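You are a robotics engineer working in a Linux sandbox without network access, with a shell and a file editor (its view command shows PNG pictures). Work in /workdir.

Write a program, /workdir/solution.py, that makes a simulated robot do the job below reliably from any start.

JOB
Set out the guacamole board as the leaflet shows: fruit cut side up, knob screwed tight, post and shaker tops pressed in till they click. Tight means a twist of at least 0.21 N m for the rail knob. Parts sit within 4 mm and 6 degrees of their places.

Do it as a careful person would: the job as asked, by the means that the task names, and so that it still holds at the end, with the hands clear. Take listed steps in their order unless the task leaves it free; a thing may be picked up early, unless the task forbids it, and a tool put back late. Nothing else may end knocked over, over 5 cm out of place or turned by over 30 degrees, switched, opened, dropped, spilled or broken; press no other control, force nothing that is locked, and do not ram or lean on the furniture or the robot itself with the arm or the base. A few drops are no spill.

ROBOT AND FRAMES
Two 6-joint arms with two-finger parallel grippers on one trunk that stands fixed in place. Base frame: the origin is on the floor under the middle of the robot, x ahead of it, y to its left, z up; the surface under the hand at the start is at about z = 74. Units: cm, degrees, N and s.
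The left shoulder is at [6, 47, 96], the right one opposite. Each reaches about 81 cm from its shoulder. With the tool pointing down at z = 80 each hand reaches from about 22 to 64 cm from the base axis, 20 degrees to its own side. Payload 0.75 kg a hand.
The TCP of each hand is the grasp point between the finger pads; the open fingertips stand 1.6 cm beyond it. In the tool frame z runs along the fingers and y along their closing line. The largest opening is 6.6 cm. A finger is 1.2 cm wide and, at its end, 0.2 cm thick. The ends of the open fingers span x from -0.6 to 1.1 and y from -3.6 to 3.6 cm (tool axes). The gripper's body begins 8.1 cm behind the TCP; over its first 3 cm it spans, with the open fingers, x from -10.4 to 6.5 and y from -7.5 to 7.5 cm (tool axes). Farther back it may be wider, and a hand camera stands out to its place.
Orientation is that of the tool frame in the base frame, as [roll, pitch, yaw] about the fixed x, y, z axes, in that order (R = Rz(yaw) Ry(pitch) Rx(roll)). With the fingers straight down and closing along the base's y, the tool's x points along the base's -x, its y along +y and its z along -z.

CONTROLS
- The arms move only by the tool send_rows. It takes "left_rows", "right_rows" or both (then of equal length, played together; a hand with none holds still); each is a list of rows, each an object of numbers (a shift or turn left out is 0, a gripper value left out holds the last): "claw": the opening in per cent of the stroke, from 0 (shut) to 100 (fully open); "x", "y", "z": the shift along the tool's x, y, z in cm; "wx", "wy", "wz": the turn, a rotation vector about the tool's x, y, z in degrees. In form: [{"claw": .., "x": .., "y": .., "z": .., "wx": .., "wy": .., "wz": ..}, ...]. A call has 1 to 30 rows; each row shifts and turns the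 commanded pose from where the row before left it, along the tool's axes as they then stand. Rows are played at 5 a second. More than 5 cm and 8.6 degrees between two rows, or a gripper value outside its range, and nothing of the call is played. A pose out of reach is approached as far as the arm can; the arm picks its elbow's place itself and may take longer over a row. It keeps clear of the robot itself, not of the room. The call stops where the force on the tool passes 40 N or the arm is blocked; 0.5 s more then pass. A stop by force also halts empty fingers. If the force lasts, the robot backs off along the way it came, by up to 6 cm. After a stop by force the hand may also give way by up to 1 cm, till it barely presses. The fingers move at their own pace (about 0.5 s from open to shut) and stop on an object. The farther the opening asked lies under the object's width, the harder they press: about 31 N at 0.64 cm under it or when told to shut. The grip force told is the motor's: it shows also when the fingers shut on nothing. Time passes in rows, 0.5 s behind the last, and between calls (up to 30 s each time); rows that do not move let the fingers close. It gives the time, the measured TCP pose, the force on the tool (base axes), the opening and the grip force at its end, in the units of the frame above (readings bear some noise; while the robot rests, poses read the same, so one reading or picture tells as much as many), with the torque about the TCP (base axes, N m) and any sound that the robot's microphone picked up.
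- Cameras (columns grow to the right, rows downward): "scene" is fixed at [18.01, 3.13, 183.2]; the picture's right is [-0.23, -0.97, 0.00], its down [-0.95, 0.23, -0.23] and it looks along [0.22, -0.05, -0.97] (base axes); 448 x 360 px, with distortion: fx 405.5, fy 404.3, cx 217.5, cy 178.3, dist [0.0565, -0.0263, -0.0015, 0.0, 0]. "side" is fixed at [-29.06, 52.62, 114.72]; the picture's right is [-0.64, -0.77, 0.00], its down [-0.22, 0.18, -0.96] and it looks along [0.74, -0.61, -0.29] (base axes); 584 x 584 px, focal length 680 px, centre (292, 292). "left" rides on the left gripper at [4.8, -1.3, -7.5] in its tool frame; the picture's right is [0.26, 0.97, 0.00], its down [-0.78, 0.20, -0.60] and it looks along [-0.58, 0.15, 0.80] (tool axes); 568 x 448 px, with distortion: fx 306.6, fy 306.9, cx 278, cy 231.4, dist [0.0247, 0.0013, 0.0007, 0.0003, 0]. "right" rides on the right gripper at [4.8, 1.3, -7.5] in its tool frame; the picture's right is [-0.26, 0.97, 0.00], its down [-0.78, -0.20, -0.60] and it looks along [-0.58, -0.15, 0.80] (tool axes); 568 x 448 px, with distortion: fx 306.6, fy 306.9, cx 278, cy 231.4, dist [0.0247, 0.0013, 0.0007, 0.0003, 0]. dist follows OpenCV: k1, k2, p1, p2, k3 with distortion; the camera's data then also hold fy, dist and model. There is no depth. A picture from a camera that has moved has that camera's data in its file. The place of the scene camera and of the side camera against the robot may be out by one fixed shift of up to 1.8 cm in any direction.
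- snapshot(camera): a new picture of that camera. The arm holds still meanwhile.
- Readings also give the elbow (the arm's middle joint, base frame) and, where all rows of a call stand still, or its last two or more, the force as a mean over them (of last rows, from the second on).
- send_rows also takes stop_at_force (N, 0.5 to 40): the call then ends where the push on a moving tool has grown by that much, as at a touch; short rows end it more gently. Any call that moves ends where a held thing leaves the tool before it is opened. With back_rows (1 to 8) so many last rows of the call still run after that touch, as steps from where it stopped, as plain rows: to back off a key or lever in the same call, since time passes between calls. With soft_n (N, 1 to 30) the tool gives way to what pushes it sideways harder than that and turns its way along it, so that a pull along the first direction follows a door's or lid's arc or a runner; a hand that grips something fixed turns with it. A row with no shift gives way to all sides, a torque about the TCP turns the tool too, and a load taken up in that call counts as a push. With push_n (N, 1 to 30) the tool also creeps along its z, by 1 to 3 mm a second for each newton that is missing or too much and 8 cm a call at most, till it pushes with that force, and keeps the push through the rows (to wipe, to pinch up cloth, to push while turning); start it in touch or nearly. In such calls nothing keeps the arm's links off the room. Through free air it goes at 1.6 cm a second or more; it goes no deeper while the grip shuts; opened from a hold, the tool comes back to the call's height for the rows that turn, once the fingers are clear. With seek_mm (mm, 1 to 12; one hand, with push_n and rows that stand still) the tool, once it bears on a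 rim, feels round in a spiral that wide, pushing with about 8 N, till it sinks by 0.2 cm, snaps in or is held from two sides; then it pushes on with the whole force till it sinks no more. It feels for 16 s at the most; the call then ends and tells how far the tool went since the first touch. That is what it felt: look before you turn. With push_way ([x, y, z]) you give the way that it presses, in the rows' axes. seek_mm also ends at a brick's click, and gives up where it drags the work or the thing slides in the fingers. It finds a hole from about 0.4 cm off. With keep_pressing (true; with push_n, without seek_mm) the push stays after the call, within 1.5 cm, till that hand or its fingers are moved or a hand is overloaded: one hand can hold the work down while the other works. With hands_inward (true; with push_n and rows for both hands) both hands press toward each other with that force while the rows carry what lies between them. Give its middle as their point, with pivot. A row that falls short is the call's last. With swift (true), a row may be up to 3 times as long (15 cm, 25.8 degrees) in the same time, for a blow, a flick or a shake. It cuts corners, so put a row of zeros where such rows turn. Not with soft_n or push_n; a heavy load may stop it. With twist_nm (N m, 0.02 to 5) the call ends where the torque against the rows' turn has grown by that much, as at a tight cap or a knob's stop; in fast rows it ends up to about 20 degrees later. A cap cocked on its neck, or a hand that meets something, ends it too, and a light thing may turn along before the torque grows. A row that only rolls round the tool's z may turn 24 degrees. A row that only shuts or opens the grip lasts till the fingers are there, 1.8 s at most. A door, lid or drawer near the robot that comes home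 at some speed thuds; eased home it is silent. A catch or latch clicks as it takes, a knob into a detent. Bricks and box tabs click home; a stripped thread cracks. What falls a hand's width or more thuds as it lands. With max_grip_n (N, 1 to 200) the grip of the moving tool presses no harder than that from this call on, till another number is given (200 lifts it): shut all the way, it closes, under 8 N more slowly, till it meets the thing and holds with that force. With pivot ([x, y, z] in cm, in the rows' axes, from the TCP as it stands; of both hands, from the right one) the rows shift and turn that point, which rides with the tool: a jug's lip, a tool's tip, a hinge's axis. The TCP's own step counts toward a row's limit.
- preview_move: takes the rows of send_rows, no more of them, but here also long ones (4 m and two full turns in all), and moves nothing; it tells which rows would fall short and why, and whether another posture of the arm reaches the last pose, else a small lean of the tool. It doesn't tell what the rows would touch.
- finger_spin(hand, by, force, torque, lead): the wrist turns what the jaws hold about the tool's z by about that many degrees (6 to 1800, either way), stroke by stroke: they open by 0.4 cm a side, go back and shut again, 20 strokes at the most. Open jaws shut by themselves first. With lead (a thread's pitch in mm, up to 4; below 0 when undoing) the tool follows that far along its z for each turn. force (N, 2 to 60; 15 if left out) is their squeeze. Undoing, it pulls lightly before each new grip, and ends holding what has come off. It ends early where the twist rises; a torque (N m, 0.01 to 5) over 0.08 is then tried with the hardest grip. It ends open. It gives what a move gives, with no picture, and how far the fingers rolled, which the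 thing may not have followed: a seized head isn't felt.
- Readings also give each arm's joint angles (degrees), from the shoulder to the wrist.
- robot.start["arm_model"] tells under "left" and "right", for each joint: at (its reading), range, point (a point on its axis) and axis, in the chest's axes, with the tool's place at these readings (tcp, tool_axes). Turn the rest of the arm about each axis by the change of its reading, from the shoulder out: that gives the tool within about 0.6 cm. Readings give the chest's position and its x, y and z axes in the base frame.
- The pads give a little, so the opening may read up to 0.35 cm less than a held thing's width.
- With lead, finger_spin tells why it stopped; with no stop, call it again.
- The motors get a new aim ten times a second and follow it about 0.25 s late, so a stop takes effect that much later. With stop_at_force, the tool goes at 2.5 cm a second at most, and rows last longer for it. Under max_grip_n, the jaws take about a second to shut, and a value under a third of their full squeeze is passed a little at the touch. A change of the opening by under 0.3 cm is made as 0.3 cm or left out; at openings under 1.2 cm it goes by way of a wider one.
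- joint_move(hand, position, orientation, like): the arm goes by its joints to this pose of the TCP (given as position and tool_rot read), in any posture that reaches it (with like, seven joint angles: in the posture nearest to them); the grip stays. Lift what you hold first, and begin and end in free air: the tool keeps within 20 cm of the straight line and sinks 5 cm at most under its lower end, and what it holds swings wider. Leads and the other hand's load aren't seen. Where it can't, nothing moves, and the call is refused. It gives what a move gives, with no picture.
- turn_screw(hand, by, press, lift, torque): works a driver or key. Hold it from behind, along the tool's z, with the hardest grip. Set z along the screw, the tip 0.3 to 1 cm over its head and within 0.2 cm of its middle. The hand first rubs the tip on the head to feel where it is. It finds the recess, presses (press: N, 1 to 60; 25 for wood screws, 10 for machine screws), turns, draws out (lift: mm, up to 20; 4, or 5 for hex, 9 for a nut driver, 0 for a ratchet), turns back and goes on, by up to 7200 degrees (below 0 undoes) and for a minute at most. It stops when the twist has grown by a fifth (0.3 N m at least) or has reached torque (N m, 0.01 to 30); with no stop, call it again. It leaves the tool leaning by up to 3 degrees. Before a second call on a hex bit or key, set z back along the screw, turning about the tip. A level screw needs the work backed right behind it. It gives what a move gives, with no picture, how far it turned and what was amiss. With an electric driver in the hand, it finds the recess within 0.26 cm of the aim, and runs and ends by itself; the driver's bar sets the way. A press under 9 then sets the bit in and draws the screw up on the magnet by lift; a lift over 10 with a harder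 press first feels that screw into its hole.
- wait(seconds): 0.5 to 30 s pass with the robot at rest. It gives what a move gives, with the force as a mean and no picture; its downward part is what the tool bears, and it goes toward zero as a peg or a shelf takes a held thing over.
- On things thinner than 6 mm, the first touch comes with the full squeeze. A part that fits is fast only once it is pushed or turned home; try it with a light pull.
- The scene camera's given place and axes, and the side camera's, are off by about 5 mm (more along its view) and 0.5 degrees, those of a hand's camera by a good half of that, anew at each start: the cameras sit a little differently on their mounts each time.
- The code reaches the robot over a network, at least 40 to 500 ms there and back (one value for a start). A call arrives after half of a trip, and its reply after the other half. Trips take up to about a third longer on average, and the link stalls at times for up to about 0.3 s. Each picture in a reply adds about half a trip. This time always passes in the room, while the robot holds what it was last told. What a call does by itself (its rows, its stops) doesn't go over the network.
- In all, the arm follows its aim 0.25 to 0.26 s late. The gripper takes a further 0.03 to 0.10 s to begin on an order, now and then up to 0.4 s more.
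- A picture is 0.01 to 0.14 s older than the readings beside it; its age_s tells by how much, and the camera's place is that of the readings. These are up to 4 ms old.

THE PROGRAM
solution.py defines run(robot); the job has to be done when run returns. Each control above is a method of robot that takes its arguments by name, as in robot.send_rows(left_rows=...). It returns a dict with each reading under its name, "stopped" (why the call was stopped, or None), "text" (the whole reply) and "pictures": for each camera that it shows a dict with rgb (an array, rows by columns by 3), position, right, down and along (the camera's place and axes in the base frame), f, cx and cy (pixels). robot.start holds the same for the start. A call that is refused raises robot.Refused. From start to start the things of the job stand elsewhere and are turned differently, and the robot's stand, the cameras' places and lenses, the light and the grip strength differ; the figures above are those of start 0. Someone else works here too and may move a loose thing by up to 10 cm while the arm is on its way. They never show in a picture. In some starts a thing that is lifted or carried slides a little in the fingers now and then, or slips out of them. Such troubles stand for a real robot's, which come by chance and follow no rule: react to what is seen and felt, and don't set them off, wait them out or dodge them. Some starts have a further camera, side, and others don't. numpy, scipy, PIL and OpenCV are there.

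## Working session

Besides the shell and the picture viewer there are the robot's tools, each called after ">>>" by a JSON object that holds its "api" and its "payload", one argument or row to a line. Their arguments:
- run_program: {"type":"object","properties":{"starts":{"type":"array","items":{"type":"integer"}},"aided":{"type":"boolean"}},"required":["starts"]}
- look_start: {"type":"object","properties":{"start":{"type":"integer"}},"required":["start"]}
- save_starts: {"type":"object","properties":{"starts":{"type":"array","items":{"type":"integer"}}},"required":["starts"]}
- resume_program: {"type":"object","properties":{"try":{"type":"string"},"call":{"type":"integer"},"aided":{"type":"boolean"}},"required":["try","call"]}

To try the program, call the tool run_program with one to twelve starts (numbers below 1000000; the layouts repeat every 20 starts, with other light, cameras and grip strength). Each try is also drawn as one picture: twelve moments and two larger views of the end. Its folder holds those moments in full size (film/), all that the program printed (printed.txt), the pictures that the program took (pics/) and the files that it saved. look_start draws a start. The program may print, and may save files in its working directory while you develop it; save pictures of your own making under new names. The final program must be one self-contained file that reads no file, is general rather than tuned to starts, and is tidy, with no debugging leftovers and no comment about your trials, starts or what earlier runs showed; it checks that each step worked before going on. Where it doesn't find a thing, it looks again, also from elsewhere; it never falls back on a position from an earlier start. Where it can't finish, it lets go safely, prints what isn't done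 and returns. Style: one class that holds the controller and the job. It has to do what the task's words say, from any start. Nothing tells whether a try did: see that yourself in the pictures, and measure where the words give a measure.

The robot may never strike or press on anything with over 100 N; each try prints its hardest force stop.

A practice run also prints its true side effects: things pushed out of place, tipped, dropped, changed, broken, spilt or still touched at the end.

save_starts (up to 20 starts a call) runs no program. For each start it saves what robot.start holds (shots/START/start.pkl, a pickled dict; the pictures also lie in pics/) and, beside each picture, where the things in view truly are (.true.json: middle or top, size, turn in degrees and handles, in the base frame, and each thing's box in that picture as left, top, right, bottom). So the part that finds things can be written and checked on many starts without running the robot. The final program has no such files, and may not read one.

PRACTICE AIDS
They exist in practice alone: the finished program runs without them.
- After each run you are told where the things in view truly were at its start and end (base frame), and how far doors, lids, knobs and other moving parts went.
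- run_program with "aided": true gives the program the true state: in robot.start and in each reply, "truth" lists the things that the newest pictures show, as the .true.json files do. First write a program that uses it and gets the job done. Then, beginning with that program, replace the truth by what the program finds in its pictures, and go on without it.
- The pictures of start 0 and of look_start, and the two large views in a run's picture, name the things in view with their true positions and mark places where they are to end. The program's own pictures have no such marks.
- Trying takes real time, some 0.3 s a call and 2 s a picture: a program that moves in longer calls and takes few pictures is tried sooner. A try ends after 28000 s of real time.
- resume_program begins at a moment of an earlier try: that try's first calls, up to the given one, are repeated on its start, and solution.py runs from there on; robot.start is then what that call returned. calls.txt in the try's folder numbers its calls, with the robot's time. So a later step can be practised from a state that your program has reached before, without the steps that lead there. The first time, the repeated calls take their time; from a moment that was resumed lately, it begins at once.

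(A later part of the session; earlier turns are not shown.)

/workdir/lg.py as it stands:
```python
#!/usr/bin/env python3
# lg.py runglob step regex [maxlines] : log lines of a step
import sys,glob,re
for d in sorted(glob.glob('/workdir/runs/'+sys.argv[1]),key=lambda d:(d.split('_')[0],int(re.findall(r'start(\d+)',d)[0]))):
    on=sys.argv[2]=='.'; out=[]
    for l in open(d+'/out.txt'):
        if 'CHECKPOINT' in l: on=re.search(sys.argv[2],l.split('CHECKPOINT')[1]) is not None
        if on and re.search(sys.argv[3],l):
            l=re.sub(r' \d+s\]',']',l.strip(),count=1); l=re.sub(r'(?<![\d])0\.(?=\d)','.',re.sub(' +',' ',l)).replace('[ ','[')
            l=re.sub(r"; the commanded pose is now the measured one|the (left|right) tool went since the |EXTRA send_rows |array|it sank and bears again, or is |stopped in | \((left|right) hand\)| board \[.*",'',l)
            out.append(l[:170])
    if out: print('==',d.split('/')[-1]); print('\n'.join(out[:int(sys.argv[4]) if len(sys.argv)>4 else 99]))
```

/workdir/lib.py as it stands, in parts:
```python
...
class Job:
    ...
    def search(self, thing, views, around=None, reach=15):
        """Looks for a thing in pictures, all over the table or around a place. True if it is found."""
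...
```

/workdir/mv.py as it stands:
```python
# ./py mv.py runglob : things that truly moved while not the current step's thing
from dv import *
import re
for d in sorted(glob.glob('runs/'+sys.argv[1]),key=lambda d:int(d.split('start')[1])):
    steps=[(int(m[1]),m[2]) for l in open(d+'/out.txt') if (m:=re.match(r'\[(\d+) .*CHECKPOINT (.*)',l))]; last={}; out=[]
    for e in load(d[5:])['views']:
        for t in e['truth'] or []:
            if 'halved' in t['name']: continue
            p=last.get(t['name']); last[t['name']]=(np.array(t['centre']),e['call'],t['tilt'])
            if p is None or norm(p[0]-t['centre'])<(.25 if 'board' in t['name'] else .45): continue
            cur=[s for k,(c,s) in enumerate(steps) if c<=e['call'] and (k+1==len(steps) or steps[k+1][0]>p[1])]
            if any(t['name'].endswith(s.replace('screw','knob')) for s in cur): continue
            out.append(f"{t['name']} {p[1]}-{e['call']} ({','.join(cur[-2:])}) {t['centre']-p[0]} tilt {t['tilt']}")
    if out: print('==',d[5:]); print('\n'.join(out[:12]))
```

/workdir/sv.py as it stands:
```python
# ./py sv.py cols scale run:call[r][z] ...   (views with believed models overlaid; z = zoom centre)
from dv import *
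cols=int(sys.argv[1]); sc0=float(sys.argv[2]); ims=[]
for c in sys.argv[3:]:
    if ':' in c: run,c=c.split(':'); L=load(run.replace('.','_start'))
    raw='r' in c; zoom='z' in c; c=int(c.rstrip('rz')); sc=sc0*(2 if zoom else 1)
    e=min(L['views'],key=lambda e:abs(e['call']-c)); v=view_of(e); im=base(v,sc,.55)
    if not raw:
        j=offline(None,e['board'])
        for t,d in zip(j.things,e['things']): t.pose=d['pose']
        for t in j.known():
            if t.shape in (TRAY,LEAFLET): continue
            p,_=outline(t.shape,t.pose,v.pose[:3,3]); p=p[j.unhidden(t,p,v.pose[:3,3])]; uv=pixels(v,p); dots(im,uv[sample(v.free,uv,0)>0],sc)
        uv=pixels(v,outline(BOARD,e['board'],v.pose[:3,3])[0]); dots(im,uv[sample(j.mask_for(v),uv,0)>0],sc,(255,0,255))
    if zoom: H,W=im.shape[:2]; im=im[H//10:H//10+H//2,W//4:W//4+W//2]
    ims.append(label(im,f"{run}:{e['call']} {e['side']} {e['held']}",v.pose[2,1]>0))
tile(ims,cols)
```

```bash
cd /workdir; ./lg.py '019*t[14]' screw 'STROKE|turned|RAIL|EXTRA|STOPPED|pressed|DONE' 40 | cut -c1-130; ./lg.py '019*' . "heard" 40 | sed -E "s/\(\[.*//; s/'first touch': \[[^]]*\],//" | tr '\n' ' ' | sed "s/==/\n/g; s/'heard': //g"
```

```text
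== 019_start1
[111] STROKE right 120 lean 35.00
[117] turned 16 False 120.08 [-.08 .07 .18] 2.91 [.0, -.03, .04] [-2.7, -3.6, .5]
[122] turned 16 False 120.01 [-.33 .14 -.07] 2.91 [-.14, -.01, .04] [-2.8, -5.8, 3.5]
[127] turned 16 False 120.06 [-.24 .15 .11] 2.91 [-.12, -.02, .06] [-4.0, -5.8, 2.7]
[132] turned 16 False 120.32 [-.19 .03 .14] 2.91 [-.12, -.01, .08] [-2.7, -4.9, 3.3]
[137] turned 16 False 119.98 [-.22 .12 .06] 2.91 [-.04, -.09, .03] [-1.1, -4.1, 2.4]
[142] turned 16 False 119.99 [-.16 .01 .19] 2.91 [-.14, -.01, .09] [-3.9, -5.3, 4.2]
[147] turned 16 False 119.97 [-.18 .11 .21] 2.91 [-.17, -.09, .06] [-3.0, -4.9, 3.2]
[152] turned 16 False 120.13 [-.15 .07 .09] 2.91 [-.02, -.08, .04] [-1.5, -4.9, 2.4]
[157] turned 16 False 120.11 [-.07 .04 .12] 2.91 [-.14, -.09, .01] [-2.2, -5.0, 3.1]
[162] turned 16 False 120.14 [-.06 0. .14] 2.93 [-.15, -.09, .06] [-2.5, -4.2, 2.8]
[167] turned 16 False 120.16 [-.19 .03 .18] 2.91 [-.16, -.13, .06] [-2.5, -5.2, 4.5]
[172] turned 16 False 120.25 [-.15 .11 .31] 2.91 [-.13, -.09, .04] [-2.1, -4.6, 1.8]
[177] turned 16 False 120.15 [-.08 .07 .15] 2.91 [-.2, -.02, .09] [-3.1, -5.9, 4.3]
[182] turned 16 False 120.34 [-.14 .02 .17] 2.91 [-.2, -.01, .05] [-2.2, -4.4, 3.0]
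[187] turned 16 False 119.94 [-.06 .01 .17] 2.91 [-.09, -.09, .05] [-2.3, -4.7, .6]
[192] turned 16 False 120.11 [-.22 .01 .17] 2.90 [-.22, .0, .02] [-4.3, -6.6, 3.8]
[197] turned 16 False 119.99 [.09 -.01 .26] 2.88 [-.1, -.05, .07] [-2.1, -3.9, 2.3]
[202] {'row 17': 'the torque grew by the amount asked'} ([-.18, .1, -.09], [1.3, 3.5, 4.2])
[202] STOPPED row 17: the torque grew by the amount asked
[203] turned 16 True 118.98 [-.13 -.07 .04] 2.90 [.02, -.03, .04] [-.9, -1.5, 1.1]
[208] {'row 4': 'the torque grew by the amount asked'} ([.13, -.18, -.02], [-2.2, -1.7, -4.0])
[208] STOPPED row 4: the torque grew by the amount asked
[209] turned 200 True 7.77 [.02 .09 .04] 2.85 [.0, .08, -.01] [1.6, .3, -1.2]
[210] {'heard': 'snap'} ([.1, -.12, -.01], [.0, .0, 19.5])
[210] pressed 24 [.0, .0, 19.5] [-.01 .09 .15 .05 -.39 -.17]
[216] {'heard': 'pop', 'row 3': 'the torque grew by the amount asked'} ([.11, -.13, -.04], [-3.2, -1.5, -2.3])
[216] STOPPED row 3: the torque grew by the amount asked
[217] turned 200 True 4.40 [.13 -.1 -.23] 2.82 [.08, .06, .06] [1.6, .3, -2.0]
[218] {'heard': 'snap'} ([-.11, .1, .1], [3.0, 2.1, 20.2])
[218] pressed 24 [3.0, 2.1, 20.2] [-.01 -.1 .61 .23 -.67 -.32]
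[227] RAIL [.02 0. -.02 0. 0. 179.67]
[227] DONE knob True
[627] STROKE right 120 lean 35.00
[632] {'row 3': 'the torque grew by the amount asked'} ([-.01, -.03, -.06], [-3.0, -2.6, -1.7])
[632] STOPPED row 3: the torque grew by the amount asked
[633] turned 16 True 10.12 [.15 .21 -.06] 2.86 [.01, -.02, -.04] [.8, .0, -1.3]
[638] {'row 5': 'the torque grew by the amount asked'} ([.13, -.16, -.1], [-1.4, .1, -.7])
[638] STOPPED row 5: the torque grew by the amount asked
[639] turned 200 True 11.34 [.12 -.11 0. ] 2.82 [.12, -.06, -.03] [1.4, 1.7, -2.0]
== 019_start4
[118] STROKE right 110 lean 35.00
[123] {'heard': 'pop'} ([-.03, -.05, .04], [-3.8, -4.3, .5])
[123] turned 16 False 109.73 [-.07 .02 .2 ] 2.92 [-.03, -.05, .04] [-3.8, -4.3, .5]
[124] {'heard': 'snap'} ([-.04, -.03, .05], [-3.4, -4.2, .1])
[128] {'heard': 'pop'} ([-.04, -.07, .04], [-2.5, -3.1, 2.6])
[128] turned 16 False 109.69 [-.12 -.01 .03] 2.86 [-.04, -.07, .04] [-2.5, -3.1, 2.6]
[129] {'heard': 'snap'} ([-.03, .03, -.02], [-1.7, -1.4, .5])
[133] {'heard': 'pop'} ([-.07, .04, .06], [-3.6, -3.6, 3.5])
[133] turned 16 False 109.99 [-.16 .04 .14] 2.92 [-.07, .04, .06] [-3.6, -3.6, 3.5]
[138] turned 16 False 109.97 [-.1 .01 .3 ] 2.90 [.04, -.12, .08] [-2.2, -3.6, 2.2]
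[143] turned 16 False 109.89 [-.06 .04 .2 ] 2.86 [.04, -.02, .05] [-3.0, -3.5, 2.5]
[148] turned 16 False 109.88 [-.14 .02 .33] 2.94 [.03, -.08, .07] [-3.0, -2.3, .9]
[153] turned 16 False 109.82 [-.12 .02 .19] 2.90 [-.04, -.03, .04] [-2.7, -3.8, 3.0]
[158] turned 16 False 109.95 [-.13 .06 .26] 2.88 [.02, -.06, .08] [-2.8, -3.6, 1.2]
[163] turned 16 False 110.32 [-.12 .02 .22] 2.94 [.0, -.07, .05] [-2.4, -3.9, 2.1]
[168] turned 16 False 110.18 [-.08 -.04 .21] 2.86 [-.02, -.04, .06] [-2.6, -5.5, 2.3]
[173] turned 16 False 110.08 [-.19 .09 .15] 2.90 [-.05, -.01, .03] [-2.2, -4.0, 2.3]
[178] turned 16 False 110.06 [-.14 .01 .22] 2.94 [.02, -.07, .06] [-2.8, -4.5, 1.3]
[183] turned 16 False 110.13 [-.19 .03 .16] 2.86 [-.04, -.01, .04] [-3.3, -5.6, 2.2]
[188] turned 16 False 109.93 [-.1 .03 .18] 2.92 [-.09, -.01, .08] [-2.3, -3.5, 3.1]
[193] turned 16 False 110.07 [-.09 -.02 .18] 2.92 [-.04, -.02, .05] [-2.3, -3.9, 2.3]
[198] turned 16 False 110.10 [-.04 .06 .22] 2.86 [-.02, -.06, .03] [-1.4, -3.6, 1.6]
[203] turned 16 False 110.07 [-.07 .02 .2 ] 2.92 [-.05, -.1, .04] [-2.5, -4.0, 1.9]
[208] turned 16 False 109.87 [-.18 .04 .11] 2.90 [-.04, -.05, .04] [-2.7, -4.2, 3.6]
[213] turned 16 False 109.92 [-.23 -.02 .19] 2.86 [-.08, -.07, .04] [-2.6, -3.8, 3.2]
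[218] {'row 14': 'the torque grew by the amount asked'} ([-.11, .03, -.17], [.6, 1.5, 2.8])
[218] STOPPED row 14: the torque grew by the amount asked
[219] turned 16 True 93.11 [-.25 -.09 .16] 2.94 [-.02, -.05, .0] [-.6, -.9, .6]
[224] {'row 5': 'the torque grew by the amount asked'} ([.1, -.15, -.05], [-2.0, -1.1, -2.3])
[224] STOPPED row 5: the torque grew by the amount asked
[225] turned 200 True 10.78 [.1 -.01 0. ] 2.88 [.13, -.2, .0] [-.2, .5, -2.6]
[226] {'heard': 'snap'} ([-.01, .05, .13], [4.5, 2.5, 20.6])
[226] pressed 24 [4.5, 2.5, 20.6] [-.16 .5 -.3 .42 -.04 -.22]
[232] {'heard': 'pop', 'row 3': 'the torque grew by the amount asked'} ([.06, -.09, -.06], [-3.0, -2.1, -1.5])
[232] STOPPED row 3: the torque grew by the amount asked
[233] turned 200 True .72 [.09 -0. -.21] 2.81 [.15, -.25, -.03] [-1.9, -.8, -3.7]
[234] {'heard': 'snap'} ([.04, -.08, .07], [5.3, 1.4, 19.9])
[234] pressed 24 [5.3, 1.4, 19.9] [-.1 .5 -.32 .27 -.17 .03]
[243] RAIL [.01 -.02 -.02 0. 0. 179.54]
[243] DONE knob True

 019_start0 [68] {'snap'}  [116] { 'pop'}  [240] {'snap'}  [246] {'pop', 'row 3': 'the torque grew by the amount asked'}  [248] {'snap'}  [274] {'pop'}  [275] {'snap'}  [277] {'pop'}  [1173] { 'snap', 'row 2': 'held from two sides'}  
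 019_start1 [53] {'snap'}  [78] { 'pop'}  [210] {'snap'}  [216] {'pop', 'row 3': 'the torque grew by the amount asked'}  [218] {'snap'}  [239] {'pop'}  [248] {'pop'}  [457] {'snap'}  [478] {'snap'}  [640] {'snap'}  [645] {'pop'}  [648] {'snap'}  [701] {'pop'}  [710] {'snap'}  [715] {'pop'}  [718] {'snap'}  
 019_start2 [69] {'snap'}  [118] {'pop'}  [121] {'snap'}  [129] {'pop'}  [130] {'snap'}  [134] {'pop'}  [292] {'snap'}  [297] {'pop'}  [300] {'snap'}  [339] {'pop'}  [746] {'snap'}  [769] {'snap'}  [921] {'snap'}  [926] {'pop'}  [929] {'snap'}  [1027] {'pop'}  [1030] {'snap'}  [1034] {'pop', 'row 8': 'the torque grew by the amount asked'}  [1036] {'snap'}  [1041] {'pop'}  [1044] {'snap'}  
 019_start4 [73] {'snap'}  [123] {'pop'}  [124] {'snap'}  [128] {'pop'}  [129] {'snap'}  [133] {'pop'}  [226] {'snap'}  [232] {'pop', 'row 3': 'the torque grew by the amount asked'}  [234] {'snap'}  [262] {'pop'}  [532] {'snap'}  [556] {'snap'}  [689] {'snap'}  [695] {'pop', 'row 3': 'the torque grew by the amount asked'}  [697] {'snap'}  [744] {'pop', 'row 6': 'the held thing left the tool'}  
 019_start5 [65] {'snap'}  [127] {'pop'}  [130] {'snap'}  [137] {'pop'}  [139] {'snap'}  [143] {'pop'}  [144] {'snap'}  [147] {'pop'}  [251] {'snap'}  [257] {'pop', 'row 7': 'the torque grew by the amount asked'}  [259] {'snap'}  [281] {'pop'}  [1805] {'snap', 'hardest press of base, trunk or arm so far': '36 N'}  [1826] {'snap', 'hardest press of base, trunk or arm so far': '36 N'}  [1987] {'snap', 'hardest press of base, trunk or arm so far': '36 N'}  [1988] EXTRA joint_move {'pop', 'hardest press of base, trunk or arm so far': '36 N'} [1989] {'snap', 'hardest press of base, trunk or arm so far': '36 N'}  [1991] {'pop', 'hardest press of base, trunk or arm so far': '36 N'}  [1997] {'snap',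 'hardest press of base, trunk or arm so far': '36 N'}  [2100] {'pop', 'hardest press of base, trunk or arm so far': '36 N'}  
 019_start7 [51] {'snap'}  [92] {'pop'}  [95] {'snap'}  [103] {'pop'}  [241] {'snap'}  [243] {'pop'}  [249] {'snap'}  [295] {'pop'}  [803] {'snap'}  [830] {'snap'}  [961] {'snap'}  [967] {'pop', 'row 4': 'the torque grew by the amount asked'}  [969] {'snap'}  [988] {'pop'}  [995] {'snap'}  [1000] {'pop'}  [1003] {'snap'}  [1044] {'pop', 'row 3': 'the torque grew by the amount asked'}  [1052] {'snap'}  [1058] {'pop', 'row 4': 'the torque grew by the amount asked'}  [1060] {'snap'}  
 019_start9 [69] {'snap'}  [124] {'pop'}  [126] {'snap'}  [129] {'pop'}  [131] {'snap'}  [135] {'pop'}  [136] {'snap'}  [140] {'pop'}  [238] {'snap'}  [243] {'pop'}  [246] {'snap'}  [247] EXTRA joint_move {'pop'} [248] {'snap'}  [249] EXTRA joint_move {'pop'} [250] {'snap'}  [279] {'pop'}  [1222] { 'snap', 'row 2': 'held from two sides'}  
 019_start11 [69] {'snap'}  [128] {'pop'}  [129] {'snap'}  [132] {'pop'}  [134] {'snap'}  [138] {'pop'}  [139] {'snap'}  [142] {'pop'}  [231] {'snap'}  [236] {'pop'}  [239] {'snap'}  [260] {'pop'}  [631] {'snap'}  [668] {'pop'}  [1112] {'snap'}  [1133] {'snap'}  [1280] {'snap'}  [1286] {'pop', 'row 7': 'the torque grew by the amount asked'}  [1288] {'snap'}  [1307] {'pop', 'row 3': 'the torque grew by the amount asked'}  [1316] EXTRA joint_move {'snap'} [1321] {'pop', 'row 7': 'the torque grew by the amount asked'}  [1323] {'snap'}  [1714] {'pop', 'row 2': 'the torque grew by the amount asked'}  [1722] {'snap'}  [1728] {'pop', 'row 3': 'the torque grew by the amount asked'}  [1730] {'snap'}  [1801] {'pop'}  
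 019_start12 [66] EXTRA joint_move {'snap'} [90] {'right hand out of reach, approached as far as the arm can': 'row 2 (row 2: joint 2 at its end (1 is at the shoulder); short by .0 cm and .0 degrees)', 'first touch [93] {'snap'}  [128] {'pop'}  [131] {'snap'}  [139] {'pop'}  [253] {'snap'}  [259] {'pop', 'row 12': 'the torque grew by the amount asked'}  [261] {'snap'}  [289] {'pop'}  [559] {'snap'}  [580] {'snap'}  [727] {'snap'}  [733] {'pop', 'row 3': 'the torque grew by the amount asked'}  [735] {'snap'}  [793] {'pop'}  [802] {'snap'}  [808] {'pop', 'row 3': 'the torque grew by the amount asked'}  [810] {'snap'}  [829] {'pop', 'row 2': 'the torque grew by the amount asked'}  [837] {'snap'}  [843] {'pop', 'row 3': 'the torque grew by the amount asked'}  [845] {'snap'}  
 019_start14 [66] {'snap'}  [123] {'pop'}  [124] {'snap'}  [127] {'pop'}  [129] {'snap'}  [133] {'pop'}  [134] {'snap'}  [138] {'pop'}  [246] {'snap'}  [251] {'pop'}  [254] {'snap'}  [273] {'pop'}  [817] {'snap'}  [846] {'snap'}  [1028] {'snap'}  [1033] {'pop'}  [1036] {'snap'}  [1055] {'pop', 'row 3': 'the torque grew by the amount asked'}  [1063] {'snap'}  [1069] {'pop', 'row 5': 'the torque grew by the amount asked'}  [1071] {'snap'}  [1112] {'pop', 'row 3': 'the torque grew by the amount asked'}  [1120] {'snap'}  [1125] {'pop'}  [1128] {'snap'}  [1146] {'pop'}  [1155] {'snap'}  [1160] {'pop'}  [1163] {'snap'}  
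```

```bash
cd /workdir && ./lg.py '019*t[14]' cup 'LEG|entered|down|seen \[|SET|TRUTH|TROUBLE|WAIT|DONE|EXTRA|STOPPED|closed' 60 | cut -c1-110; tail -5 runs/019_start1/printed.txt; ls runs/019_start1
```

```text
== 019_start1
[230] TRUTH onion cup [4.72 -26.65 .75] foot -1.85 yaw -4.00 tilt 0
[230] LEG onion cup right True lean 35.00 [1.12 1.52]
[236] closed 4.29 32.60 [-.12 -.09 -.22 -.45 .76 1.45]
[239] {'heard': 'pop'} ([-.08, .04, -.02], [4.7, 5.6, -2.1])
[248] {'heard': 'pop'} ([.02, .02, -.02], [-.8, -2.0, -.4])
[248] entered [-.07 -.07 2.45 -.38 .89 .15]
[250] down [-.16 -.07 .16 -.52 1.04 .08]
[251] seen [-.55 -.38 .39 -.76 2.55 -.77]
[251] TRUTH onion cup [7.88 10.92 2.65] foot -.05 yaw 100.00 tilt 3
[255] entered [-.49 .11 2.58 -1.39 2.77 .01]
[257] down [-.15 .09 .11 -1.61 3.18 .26]
[258] seen [-.18 -.22 .24 -3.72 3.81 .49]
[258] TRUTH onion cup [7.9 11.11 2.75] foot -.05 yaw 100.00 tilt 5
[261] SET onion cup True True [-.12 -.1 .04 0. -0. .51]
[261] TRUTH onion cup [7.78 10.92 2.55] foot -.05 yaw 101.00 tilt 0
[261] DONE onion cup True
[264] TRUTH tomato cup [1.96 27.43 .75] foot -1.85 yaw -10.00 tilt 0
[264] LEG tomato cup left True lean 20.00 [.46 .61]
[269] closed 4.26 33.00 [-0. .07 .04 .32 -.23 -.67]
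[274] entered [-.15 .15 2.49 2.04 1.7 -.41]
[276] down [-.11 .02 .15 2.31 1.99 -.77]
[277] seen [-.36 .39 .18 3.34 3.14 -.87]
[277] TRUTH tomato cup [7.79 4.6 2.65] foot -.05 yaw 6.00 tilt 2
[284] entered [-.22 .22 2.45 .97 .94 -.83]
[286] down [-.08 0. .1 1.11 1.38 -1.16]
[287] seen [-.04 .18 .07 1.25 -.08 -1.12]
[287] TRUTH tomato cup [7.88 4.6 2.65] foot -.05 yaw 5.00 tilt 1
[290] SET tomato cup True True [-.06 .07 .06 0. 0. -1.2 ]
[290] TRUTH tomato cup [7.79 4.7 2.55] foot -.05 yaw 5.00 tilt 0
[290] DONE tomato cup True
[293] TRUTH cilantro cup [-5.97 29.96 .75] foot -1.85 yaw -5.00 tilt 0
[293] LEG cilantro cup left True lean 45.00 [1.66 3.2 ]
[298] closed 4.27 33.00 [.01 .43 -.01 .21 .2 .06]
[303] entered [.02 .23 2.45 1.4 .4 .04]
[305] down [.09 .09 .07 1.41 .84 .47]
[306] seen [-.03 .2 -.01 1.02 .41 .72]
[306] TRUTH cilantro cup [7.94 -4.94 2.65] foot -.05 yaw 59.00 tilt 1
[309] SET cilantro cup True True [-.01 -.13 .18 0. -0. .75]
[309] TRUTH cilantro cup [7.94 -4.84 2.55] foot -.05 yaw 59.00 tilt 0
[309] DONE cilantro cup True
[312] TRUTH chili cup [16.9 -28.71 .25] foot -2.35 yaw 71.00 tilt 0
[312] LEG chili cup right True lean 10.00 [.15 .16]
[318] closed 4.26 33.10 [-.1 -.23 .03 -.33 .23 .03]
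[327] entered [-.17 -.02 2.76 -.85 1.59 .26]
[329] down [-.04 -.08 -.09 -.74 1.61 .21]
[330] seen [-.34 -.32 .05 -2.26 3.6 .36]
[330] TRUTH chili cup [7.86 -11.05 2.65] foot -.05 yaw 115.00 tilt 1
[339] entered [-.32 -.21 2.62 -1.28 2.34 .26]
[341] down [.07 -.15 -.04 -1.42 2.65 .15]
[342] seen [-.18 -.28 .11 -2.4 5.39 -.02]
[342] TRUTH chili cup [8.06 -10.97 2.65] foot -.05 yaw 115.00 tilt 1
[345] SET chili cup True True [-.04 -.25 .02 -2.06 1.65 .11]
[345] TRUTH chili cup [8.06 -11.07 2.55] foot -.05 yaw 115.00 tilt 0
[345] DONE chili cup True
== 019_start4
[246] TRUTH onion cup [13.99 -25.77 .25] foot -2.35 yaw -69.00 tilt 0
[246] LEG onion cup right True lean 35.00 [.9 1.83]
[252] closed 4.24 33.10 [.1 .03 -.16 .28 .42 .58]
[262] {'heard': 'pop'} ([.0, .0, .04], [-4.0, -5.1, -.8])
[262] entered [-.29 -.3 2.1 -1.72 .56 .35]
[264] down [-.1 -.09 .16 -2.13 1.15 .23]
[265] seen [-.41 -.23 .25 -2.27 3.4 -.01]
[265] TRUTH onion cup [8.21 10.94 2.65] foot -.05 yaw -71.00 tilt 2
[268] SET onion cup True True [.03 -.03 .03 -0. -0. -.45]
[268] TRUTH onion cup [8.1 10.85 2.55] foot -.05 yaw -71.00 tilt 0
[268] DONE onion cup True
[271] TRUTH tomato cup [.39 29.15 .75] foot -1.85 yaw -1.00 tilt 0
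[271] LEG tomato cup left True lean 35.00 [1.11 1.49]
[276] closed 4.28 33.00 [-.08 -.15 -.07 .16 .53 1.79]
[290] entered [-.06 .19 2.41 1.18 .1 1.26]
[292] down [.18 -.07 .19 .85 -.15 1.48]
[293] seen [.42 -.04 -.12 1.6 -.18 1.32]
[293] TRUTH tomato cup [8.04 4.55 2.65] foot -.05 yaw 266.00 tilt 3
[296] SET tomato cup True True [.06 .11 -.1 0. -0. 1.64]
[296] TRUTH tomato cup [7.94 4.66 2.55] foot -.05 yaw 265.00 tilt 0
[296] DONE tomato cup True
[299] TRUTH cilantro cup [-5.64 26.96 .75] foot -1.85 yaw -7.00 tilt 0
[299] LEG cilantro cup right True lean 50.00 [2.17 2.68]
[305] closed 4.24 32.70 [-.08 -.14 -.26 .33 .1 .11]
[314] entered [.03 -.08 3.68 -1.65 -.57 1.18]
[314] down [.03 -.08 3.68 -1.65 -.57 1.18]
[315] seen [.03 -.06 3.66 -2.24 -.47 1.11]
[315] TRUTH cilantro cup [7.83 -4.15 6.15] foot 3.45 yaw 11.00 tilt 2
[321] entered [.04 .02 3.52 -.47 .17 1.5 ]
[321] down [.04 .02 3.52 -.47 .17 1.5 ]
[322] seen [.04 .04 3.56 -.41 .03 1.51]
[322] TRUTH cilantro cup [7.93 -4.16 6.05] foot 3.45 yaw 12.00 tilt 0
[326] entered [.17 -.03 3.52 -.5 .64 1.25]
[326] down [.17 -.03 3.52 -.5 .64 1.25]
[327] seen [.2 -.02 3.57 -.49 .6 1.33]
[327] TRUTH cilantro cup [8.13 -4.17 6.05] foot 3.45 yaw 11.00 tilt 0
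[330] entered [.17 -.04 3.49 -.33 1.54 1.32]
[330] down [.17 -.04 3.49 -.33 1.54 1.32]
[331] seen [.14 .03 3.52 -.3 1.5 1.18]
[331] TRUTH cilantro cup [8.13 -4.18 6.05] foot 3.35 yaw 11.00 tilt 1
[332] TROUBLE the cilantro cup did not go in
[347] TRUTH cilantro cup [-5.74 26.97 .75] foot -1.85 yaw -7.00 tilt 0
[347] LEG cilantro cup left False lean .00 [.01 .04]
[352] closed 4.28 32.70 [.02 0. .15 -.86 -.64 -.13]
[359] SET cilantro cup False True [-.11 .24 .03 0. -0. .03]
[359] TRUTH cilantro cup [-18.44 13.1 .25] foot -2.35 yaw -11.00 tilt 0
[359] TRUTH cilantro cup [-18.44 13.1 .25] foot -2.35 yaw -11.00 tilt 0
[359] LEG cilantro cup right True lean 15.00 [.23 .67]
[366] closed 4.24 33.20 [-.04 -.01 .18 1.51 -2.58 .92]
[374] entered [-.01 -.15 3. -1.39 1.65 .23]
[376] down [.01 -.14 .11 -1.84 1.91 .05]
[377] seen [-.08 -.29 .19 -2.89 2.37 .26]
[377] TRUTH cilantro cup [8. -4.66 2.65] foot -.05 yaw 12.00 tilt 2
[380] SET cilantro cup True True [-.24 -.29 .18 -2.37 1.75 .49]
[380] TRUTH cilantro cup [7.79 -4.75 2.55] foot -.05 yaw 12.00 tilt 0
[384] DONE cilantro cup True
[387] TRUTH chili cup [2.87 -35.38 .75] foot -1.85 yaw -29.00 tilt 0
[387] LEG chili cup right True lean 5.00 [.02 .28]
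[393] closed 4.28 33.10 [.06 -.01 .08 1.41 1.1 .65]
[402] entered [-.26 -.18 2.99 -.12 .71 .04]
The board is set out.
calls.txt
film
film.png
log.pkl
out.txt
pics
printed.txt
solution.py
```

```bash
cd /workdir && for d in runs/019_*; do echo $d $(tail -1 $d/out.txt) $(grep -c snapshot $d/calls.txt); done; for d in runs/018_*; do echo $d $(tail -1 $d/out.txt) $(grep -c snapshot $d/calls.txt); done; nproc; ./py sv.py 2 1 019.4:308 315 019.1:251 330; ./lg.py '019*t4' cilantro 'view|innov|grip|line up' 24 | cut -c1-100 | tail -17
```

```text
runs/019_start0 [1279 2123s] real 4475.71 cpu 168.36 MB 303 359
runs/019_start1 [747 1210s] real 2467.53 cpu 119.49 MB 268 216
runs/019_start11 [1900 3790s] real 6335.51 cpu 319.07 MB 356 645
runs/019_start12 [878 1334s] real 2934.10 cpu 125.04 MB 269 253
runs/019_start14 [1196 2293s] real 4443.49 cpu 174.31 MB 272 346
runs/019_start2 [1082 2015s] real 3853.86 cpu 142.45 MB 261 304
runs/019_start4 [831 1288s] real 2624.13 cpu 124.75 MB 295 245
runs/019_start5 [3318 5665s] real 11204.26 cpu 456.70 MB 358 1017
runs/019_start7 [1106 1750s] real 3668.65 cpu 194.22 MB 261 309
runs/019_start9 [1391 2174s] real 4593.06 cpu 150.03 MB 261 378
runs/018_start0 [119 204s] real 521.99 cpu 66.43 MB 262 39
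runs/018_start1 [117 217s] real 535.09 cpu 61.41 MB 262 36
runs/018_start10 [154 275s] real 644.95 cpu 69.55 MB 262 50
runs/018_start12 [1085 1578s] real 3221.72 cpu 193.08 MB 316 356
runs/018_start14 [141 298s] real 670.96 cpu 75.95 MB 263 47
runs/018_start2 [712 1440s] real 2869.40 cpu 168.99 MB 268 232
runs/018_start4 [119 195s] real 509.39 cpu 64.81 MB 262 39
runs/018_start5 [126 244s] real 578.46 cpu 63.65 MB 262 39
runs/018_start6 [526 1007s] real 1636.46 cpu 116.47 MB 265 173
runs/018_start8 [117 188s] real 490.61 cpu 63.26 MB 261 39
2
[315] innov [-.02 .04 .07 -.08 -.07 .17]
[315] view right True q .85 seen .20 sup 128.13 False
[317] grip .74 .64 [.02 0. -.03 -.06 .08 .05]
[317] innov [.01 .08 -.01 0. -.01 .12]
[317] view right True q .83 seen .19 sup 123.30 False
[317] line up [-.06 .02 -.22 2.29 .96 -0. ]
[322] grip .78 .64 [-.01 -.01 .01 .14 -.05 -.15]
[322] innov [-.03 .07 .07 -.02 -.11 .07]
[322] view right True q .87 seen .20 sup 132.36 False
[324] grip .77 .64 [.01 .01 -.01 .01 .06 .13]
[324] innov [-.03 .1 -.01 .03 -.04 .07]
[324] view right True q .87 seen .20 sup 131.10 False
[324] line up [.05 .05 .06 .89 -.15 -0. ]
[327] grip .78 .64 [-.01 -.01 .03 0. -.06 -.05]
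[327] innov [-.1 -.01 .07 -.04 -.2 -.05]
[327] view right True q .88 seen .19 sup 130.63 False
[329] grip .80 .64 [.01 0. -.02 -0. .04 .03]
```

View /workdir/tmp/a.png

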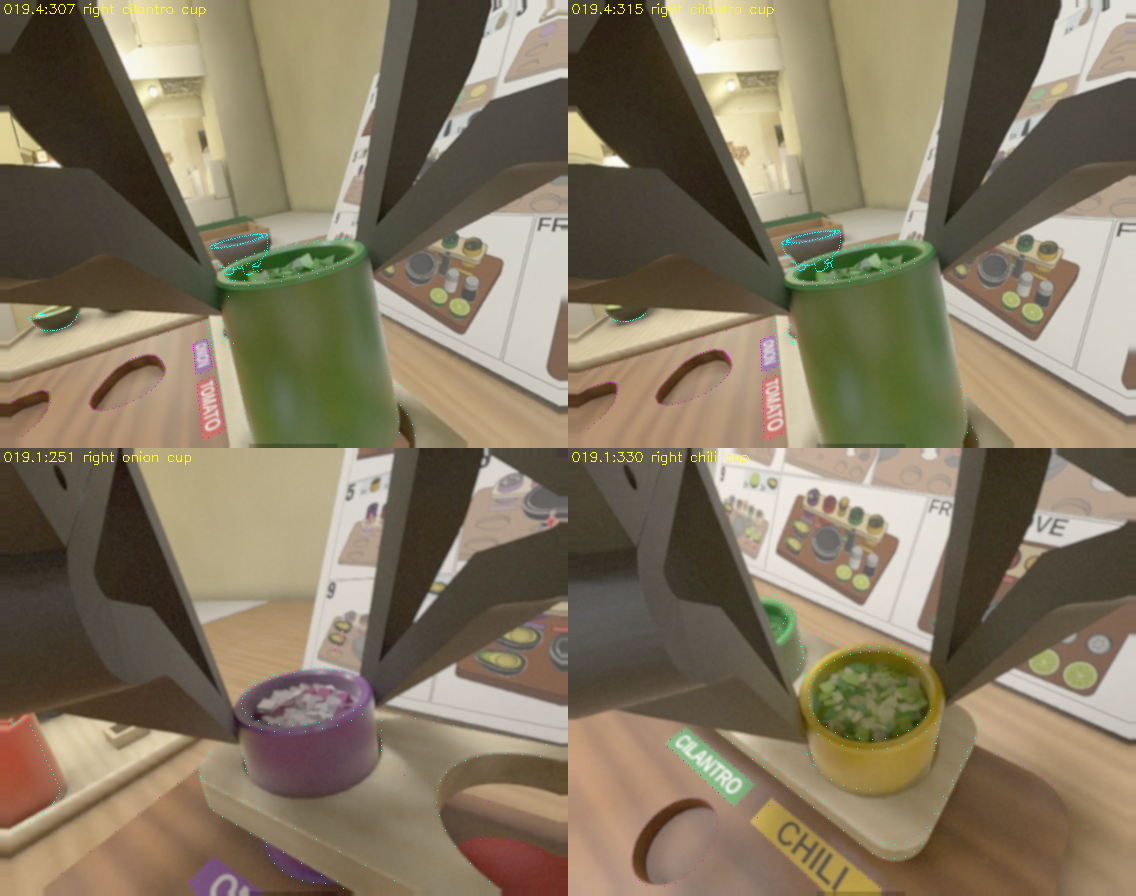

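```bash
cd /workdir && cat > rg.py <<'EOF'
#!/usr/bin/env python3
# rg.py 019.1 from to [regex] [width]
import sys,re
d='/workdir/runs/'+sys.argv[1].replace('.','_start'); a,b=int(sys.argv[2]),int(sys.argv[3]); print('==',sys.argv[1])
for l in open(d+'/out.txt'):
    m=re.match(r'\[(\d+) ',l)
    if m and a<=int(m[1])<=b and re.search(sys.argv[4] if len(sys.argv)>4 else '.',l):
        l=re.sub(r' \d+s\]',']',l.strip(),count=1); l=re.sub(r'(?<![\d])0\.(?=\d)','.',re.sub(' +',' ',l)).replace('[ ','[')
        l=re.sub(r"; the commanded pose is now the measured one|the (left|right) tool went since the |EXTRA send_rows |array|it sank and bears again, or is |stopped in | \((left|right) hand\)| board \[.*",'',l)
        print(l[:int(sys.argv[5]) if len(sys.argv)>5 else 130])
EOF
chmod +x rg.py; ./rg.py 019.1 236 241; ./rg.py 019.0 1160 1280 'LEG|entered|down|seen \[|SET|TRUTH|TROUBLE|WAIT|DONE|EXTRA|STOPPED|closed' 200 | head -36; ./py mv.py '019*' | cut -c1-120
```

```text
== 019.1
[236] closed 4.29 32.60 [-.12 -.09 -.22 -.45 .76 1.45]
[236] travel right [49.77 7.38 86.39] clear 90.75 rows 5 16 3 leeway 3.43
[236] tilt on the way .01
[238] grip .61 .80 [.02 .09 .25 -1.39 .1 .98]
[238] innov [.09 -.05 -.02 .12 .04 -.04]
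[238] view right True q .86 seen .07 sup 56.81 False
[238] line up [.54 -.17 .72 1.17 -2.21 -0. ]
[239] {'heard': 'pop'} ([-.08, .04, -.02], [4.7, 5.6, -2.1])
[240] grip .63 .80 [-.06 .03 .08 -.72 -1.52 .4 ]
[240] innov [.21 -.03 -.02 .27 0. -.73]
[240] view right True q .83 seen .06 sup 51.54 False
[240] line up [.09 -.04 .25 -1.96 .71 -0. ]
[241] settle [-.09 -.15] .43
== 019.0
[1162] LEG shaker top right True lean .00 [.03 .03]
[1168] closed 3.29 31.00 [.04 .02 .07 .25 -.1 -.69]
[1172] entered [-.06 -.09 .57 .21 .97 .64]
[1173] {'first touch': [.48, 1.03, -.56], 'heard': 'snap', 'row 2': 'held from two sides'} ([.1, .0, .04], [.1, .1, 2.9])
[1174] down [.38 .99 .01 .3 .72 .37]
[1175] seen [.36 .96 -.03 -.5 1. .66]
[1182] entered [.3 .23 .97 .64 -.78 1.7 ]
[1183] {'first touch': [-.06, .07, -.11]} ([.02, -.02, -.06], [3.7, 2.4, 8.1])
[1184] down [.23 .28 .87 .2 -.2 1.35]
[1185] seen [.14 .25 .98 -2.07 1.95 1.64]
[1190] entered [.25 .14 1.04 -.08 -.26 2.02]
[1191] {'first touch': [-.1, .27, -.03]} ([.17, -.09, -.07], [4.7, 4.6, 6.7])
[1192] down [.1 .39 .98 .05 -.1 3.13]
[1193] seen [.04 .34 1.04 -2.18 1.88 3.2 ]
[1202] entered [.29 .24 1.08 .61 -.7 3.13]
[1203] {'first touch': [.03, .08, -.16]} ([-.1, -.22, -.02], [4.4, 1.6, 7.4])
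[1204] down [.29 .38 .92 -.15 -.18 3.67]
[1205] seen [.29 .38 .96 -3.92 2.18 3.19]
[1206] TROUBLE the shaker top did not go in
[1212] {'right hand out of reach, approached as far as the arm can': "row 3 (row 3: the arm can't take that pose from this posture; short by .7 cm and .0 degrees)"} ([-.25, .12, -.05], [-10.6, -4.0, 2
[1212] STOPPED None
[1221] {'row 1': 'the force on the tool passed its limit at 40 N (the readings are from after the stop)'} ([-.1, .04, -.08], [-1.0, -.1, 2.4])
[1221] STOPPED row 1: the force on the tool passed its limit at 40 N (the readings are from after the stop)
[1225] {'right hand out of reach, approached as far as the arm can': 'row 18 (row 18: joint 4, 6 at its end (1 is at the shoulder); short by .2 cm and 4.0 degrees)'} ([-.21, -.02, .21], [.8, .5, -1.1]
[1225] STOPPED None
[1227] {'right hand out of reach, approached as far as the arm can': 'row 9 (row 9: joint 4 at its end (1 is at the shoulder); short by .8 cm and 8.0 degrees)'} ([-.17, -.03, .1], [-2.2, -.3, 1.1])
[1227] STOPPED None
[1229] {'right hand out of reach, approached as far as the arm can': 'row 8 (row 8: joint 6 at its end (1 is at the shoulder); short by .4 cm and 5.0 degrees)'} ([.01, .0, .02], [-2.4, -1.1, -.4])
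[1229] STOPPED None
[1231] {'right hand out of reach, approached as far as the arm can': 'row 4 (row 4: joint 4 at its end (1 is at the shoulder); short by .7 cm and 8.0 degrees)'} ([-.18, .0, .11], [2.2, 1.3, -.7])
[1231] STOPPED None
[1233] {'right hand out of reach, approached as far as the arm can': 'row 3 (row 3: joint 4 at its end (1 is at the shoulder); short by 4.0 cm and 4.0 degrees)'} ([-.19, -.04, .1], [2.2, .7, -.6])
[1233] STOPPED None
[1235] {'right hand out of reach, approached as far as the arm can': 'row 5 (row 5: joint 4, 6 at its end (1 is at the shoulder); short by 1.4 cm and 8.0 degrees)'} ([-.01, -.03, .04], [-2.3, -.4, -.7
[1235] STOPPED None
== 019_start0
rail knob 407-415 (chili cup) [ 0.2 -0.7  0. ] tilt 7
rail knob 419-426 (chili cup) [ 0.1 -0.5  0. ] tilt 8
chili cup 963-970 (mortar) [0.1 0.2 0.5] tilt 38
salt pot 1175-1177 (shaker top) [-0.1  0.   1.4] tilt 1
salt pot 1177-1179 (shaker top) [-0.4 -1.  -0.3] tilt 2
salt pot 1185-1187 (shaker top) [0.1 0.1 0.7] tilt 3
salt pot 1187-1193 (shaker top) [-0.1  0.1 -0.7] tilt 3
salt pot 1205-1209 (shaker top) [ -4.7 -20.9  -1.6] tilt 9
pepper pot 1205-1209 (shaker top) [ 0.  -0.5  0.5] tilt 24
salt pot 1209-1211 (shaker top) [ 0.9  0.1 -0.2] tilt 1
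== 019_start2
cup rail 336-342 (onion cup) [0.2 0.5 0.1] tilt 9
rail knob 336-342 (onion cup) [0.3 0.8 0.2] tilt 9
cup rail 342-344 (onion cup) [-0.2 -0.5  0. ] tilt 0
rail knob 342-344 (onion cup) [-0.3 -0.8 -0.1] tilt 0
rail knob 425-433 (tomato cup) [0.6 0.4 0. ] tilt 7
rail knob 433-435 (tomato cup) [-0.6 -0.3  0. ] tilt 1
rail knob 446-451 (tomato cup) [0.6 0.  0. ] tilt 6
rail knob 451-453 (tomato cup) [-0.5  0.   0. ] tilt 0
guacamole board 477-491 (tomato cup) [ 0.7 -0.7  0. ] tilt 0
cup rail 477-491 (tomato cup) [ 0.7 -0.8  0. ] tilt 0
onion cup 477-491 (tomato cup) [ 0.9 -0.8  0. ] tilt 0
rail post 477-491 (tomato cup) [ 0.7 -0.8  0. ] tilt 0
== 019_start5
tomato cup 37-39 (post) [0.6 6.8 0. ] tilt 0
cup rail 326-334 (onion cup) [0.2 0.4 0.2] tilt 7
rail knob 326-334 (onion cup) [0.3 0.6 0.1] tilt 7
rail knob 334-336 (onion cup) [-0.3 -0.6  0. ] tilt 0
rail knob 338-347 (onion cup) [0.1 0.7 0. ] tilt 7
rail knob 347-349 (onion cup) [-0.1 -0.7  0. ] tilt 0
cup rail 351-360 (onion cup) [0.2 0.5 0. ] tilt 8
rail knob 351-360 (onion cup) [0.3 0.8 0. ] tilt 8
cup rail 360-362 (onion cup) [-0.2 -0.5  0. ] tilt 0
rail knob 360-362 (onion cup) [-0.3 -0.8  0. ] tilt 0
rail knob 368-379 (onion cup) [0.2 0.7 0. ] tilt 7
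rail knob 379-383 (onion cup) [-0.2 -0.7  0. ] tilt 0
== 019_start7
rail knob 301-308 (onion cup) [0.1 0.7 0. ] tilt 7
rail knob 308-310 (onion cup) [-0.1 -0.7  0. ] tilt 0
rail knob 312-316 (onion cup) [0.1 0.7 0. ] tilt 8
cup rail 316-320 (onion cup) [ 0.  -0.5  0. ] tilt 0
rail knob 316-320 (onion cup) [-0.1 -0.7  0. ] tilt 0
rail knob 338-346 (onion cup) [0.  0.7 0. ] tilt 7
rail knob 346-348 (onion cup) [ 0.  -0.7  0. ] tilt 0
rail knob 354-365 (onion cup) [0.1 0.7 0. ] tilt 7
rail knob 365-367 (onion cup) [-0.1 -0.7  0. ] tilt 0
rail knob 373-380 (onion cup) [0.  0.7 0. ] tilt 7
rail knob 380-382 (onion cup) [ 0.  -0.8  0. ] tilt 0
rail knob 384-394 (onion cup) [0.  0.8 0. ] tilt 7
== 019_start9
cup rail 272-282 (onion cup) [0.1 0.5 0.1] tilt 9
rail knob 272-282 (onion cup) [0.2 0.8 0.1] tilt 9
cup rail 282-284 (onion cup) [-0.1 -0.5  0. ] tilt 0
rail knob 282-284 (onion cup) [-0.2 -0.8  0. ] tilt 0
cup rail 312-316 (onion cup) [0.2 0.5 0. ] tilt 9
rail knob 312-316 (onion cup) [0.3 0.8 0.1] tilt 9
cup rail 316-319 (onion cup) [-0.2 -0.5  0. ] tilt 0
rail knob 316-319 (onion cup) [-0.3 -0.8 -0.1] tilt 0
rail knob 631-636 (chili cup) [ 0.  -0.8  0. ] tilt 8
rail knob 652-663 (chili cup) [ 0.  -0.7  0. ] tilt 8
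salt pot 1224-1226 (shaker top) [ 0.  -0.1  1.3] tilt 2
salt pot 1226-1228 (shaker top) [-0.5 -0.6 -0.1] tilt 1
== 019_start11
rail knob 336-342 (tomato cup) [0.2 0.7 0. ] tilt 7
rail knob 342-344 (tomato cup) [-0.3 -0.6  0. ] tilt 1
onion cup 696-704 (cilantro cup) [ 0.4 -0.3  0.1] tilt 1
rail knob 696-704 (cilantro cup) [ 0.4 -0.4  0.1] tilt 6
rail knob 706-708 (cilantro cup) [-0.5  0.3  0. ] tilt 2
onion cup 1712-1718 (screw) [-0.7  0.   0. ] tilt 0
chili cup 1712-1718 (screw) [0.6 0.  0. ] tilt 0
onion cup 1718-1726 (screw) [0.7 0.  0. ] tilt 0
chili cup 1718-1726 (screw) [-0.6  0.   0. ] tilt 0
== 019_start12
chili cup 723-731 (screw) [-0.5  0.   0. ] tilt 0
== 019_start14
cup rail 276-286 (onion cup) [0.1 0.4 0.2] tilt 8
rail knob 276-286 (onion cup) [0.2 0.7 0.1] tilt 8
rail knob 286-288 (onion cup) [-0.2 -0.7  0. ] tilt 0
rail knob 290-300 (onion cup) [0.2 0.8 0. ] tilt 8
rail knob 300-302 (onion cup) [-0.2 -0.8  0. ] tilt 0
rail knob 304-314 (onion cup) [0.3 0.6 0. ] tilt 7
cup rail 314-316 (onion cup) [ 0.1 -0.5  0. ] tilt 5
rail knob 314-316 (onion cup) [ 0.1 -1.   0.1] tilt 5
guacamole board 320-322 (onion cup) [0.4 0.6 0. ] tilt 0
cup rail 320-322 (onion cup) [0.4 0.4 0.1] tilt 8
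rail post 320-322 (onion cup) [0.3 0.4 0.1] tilt 8
rail knob 320-322 (onion cup) [0.4 0.3 0. ] tilt 8
```

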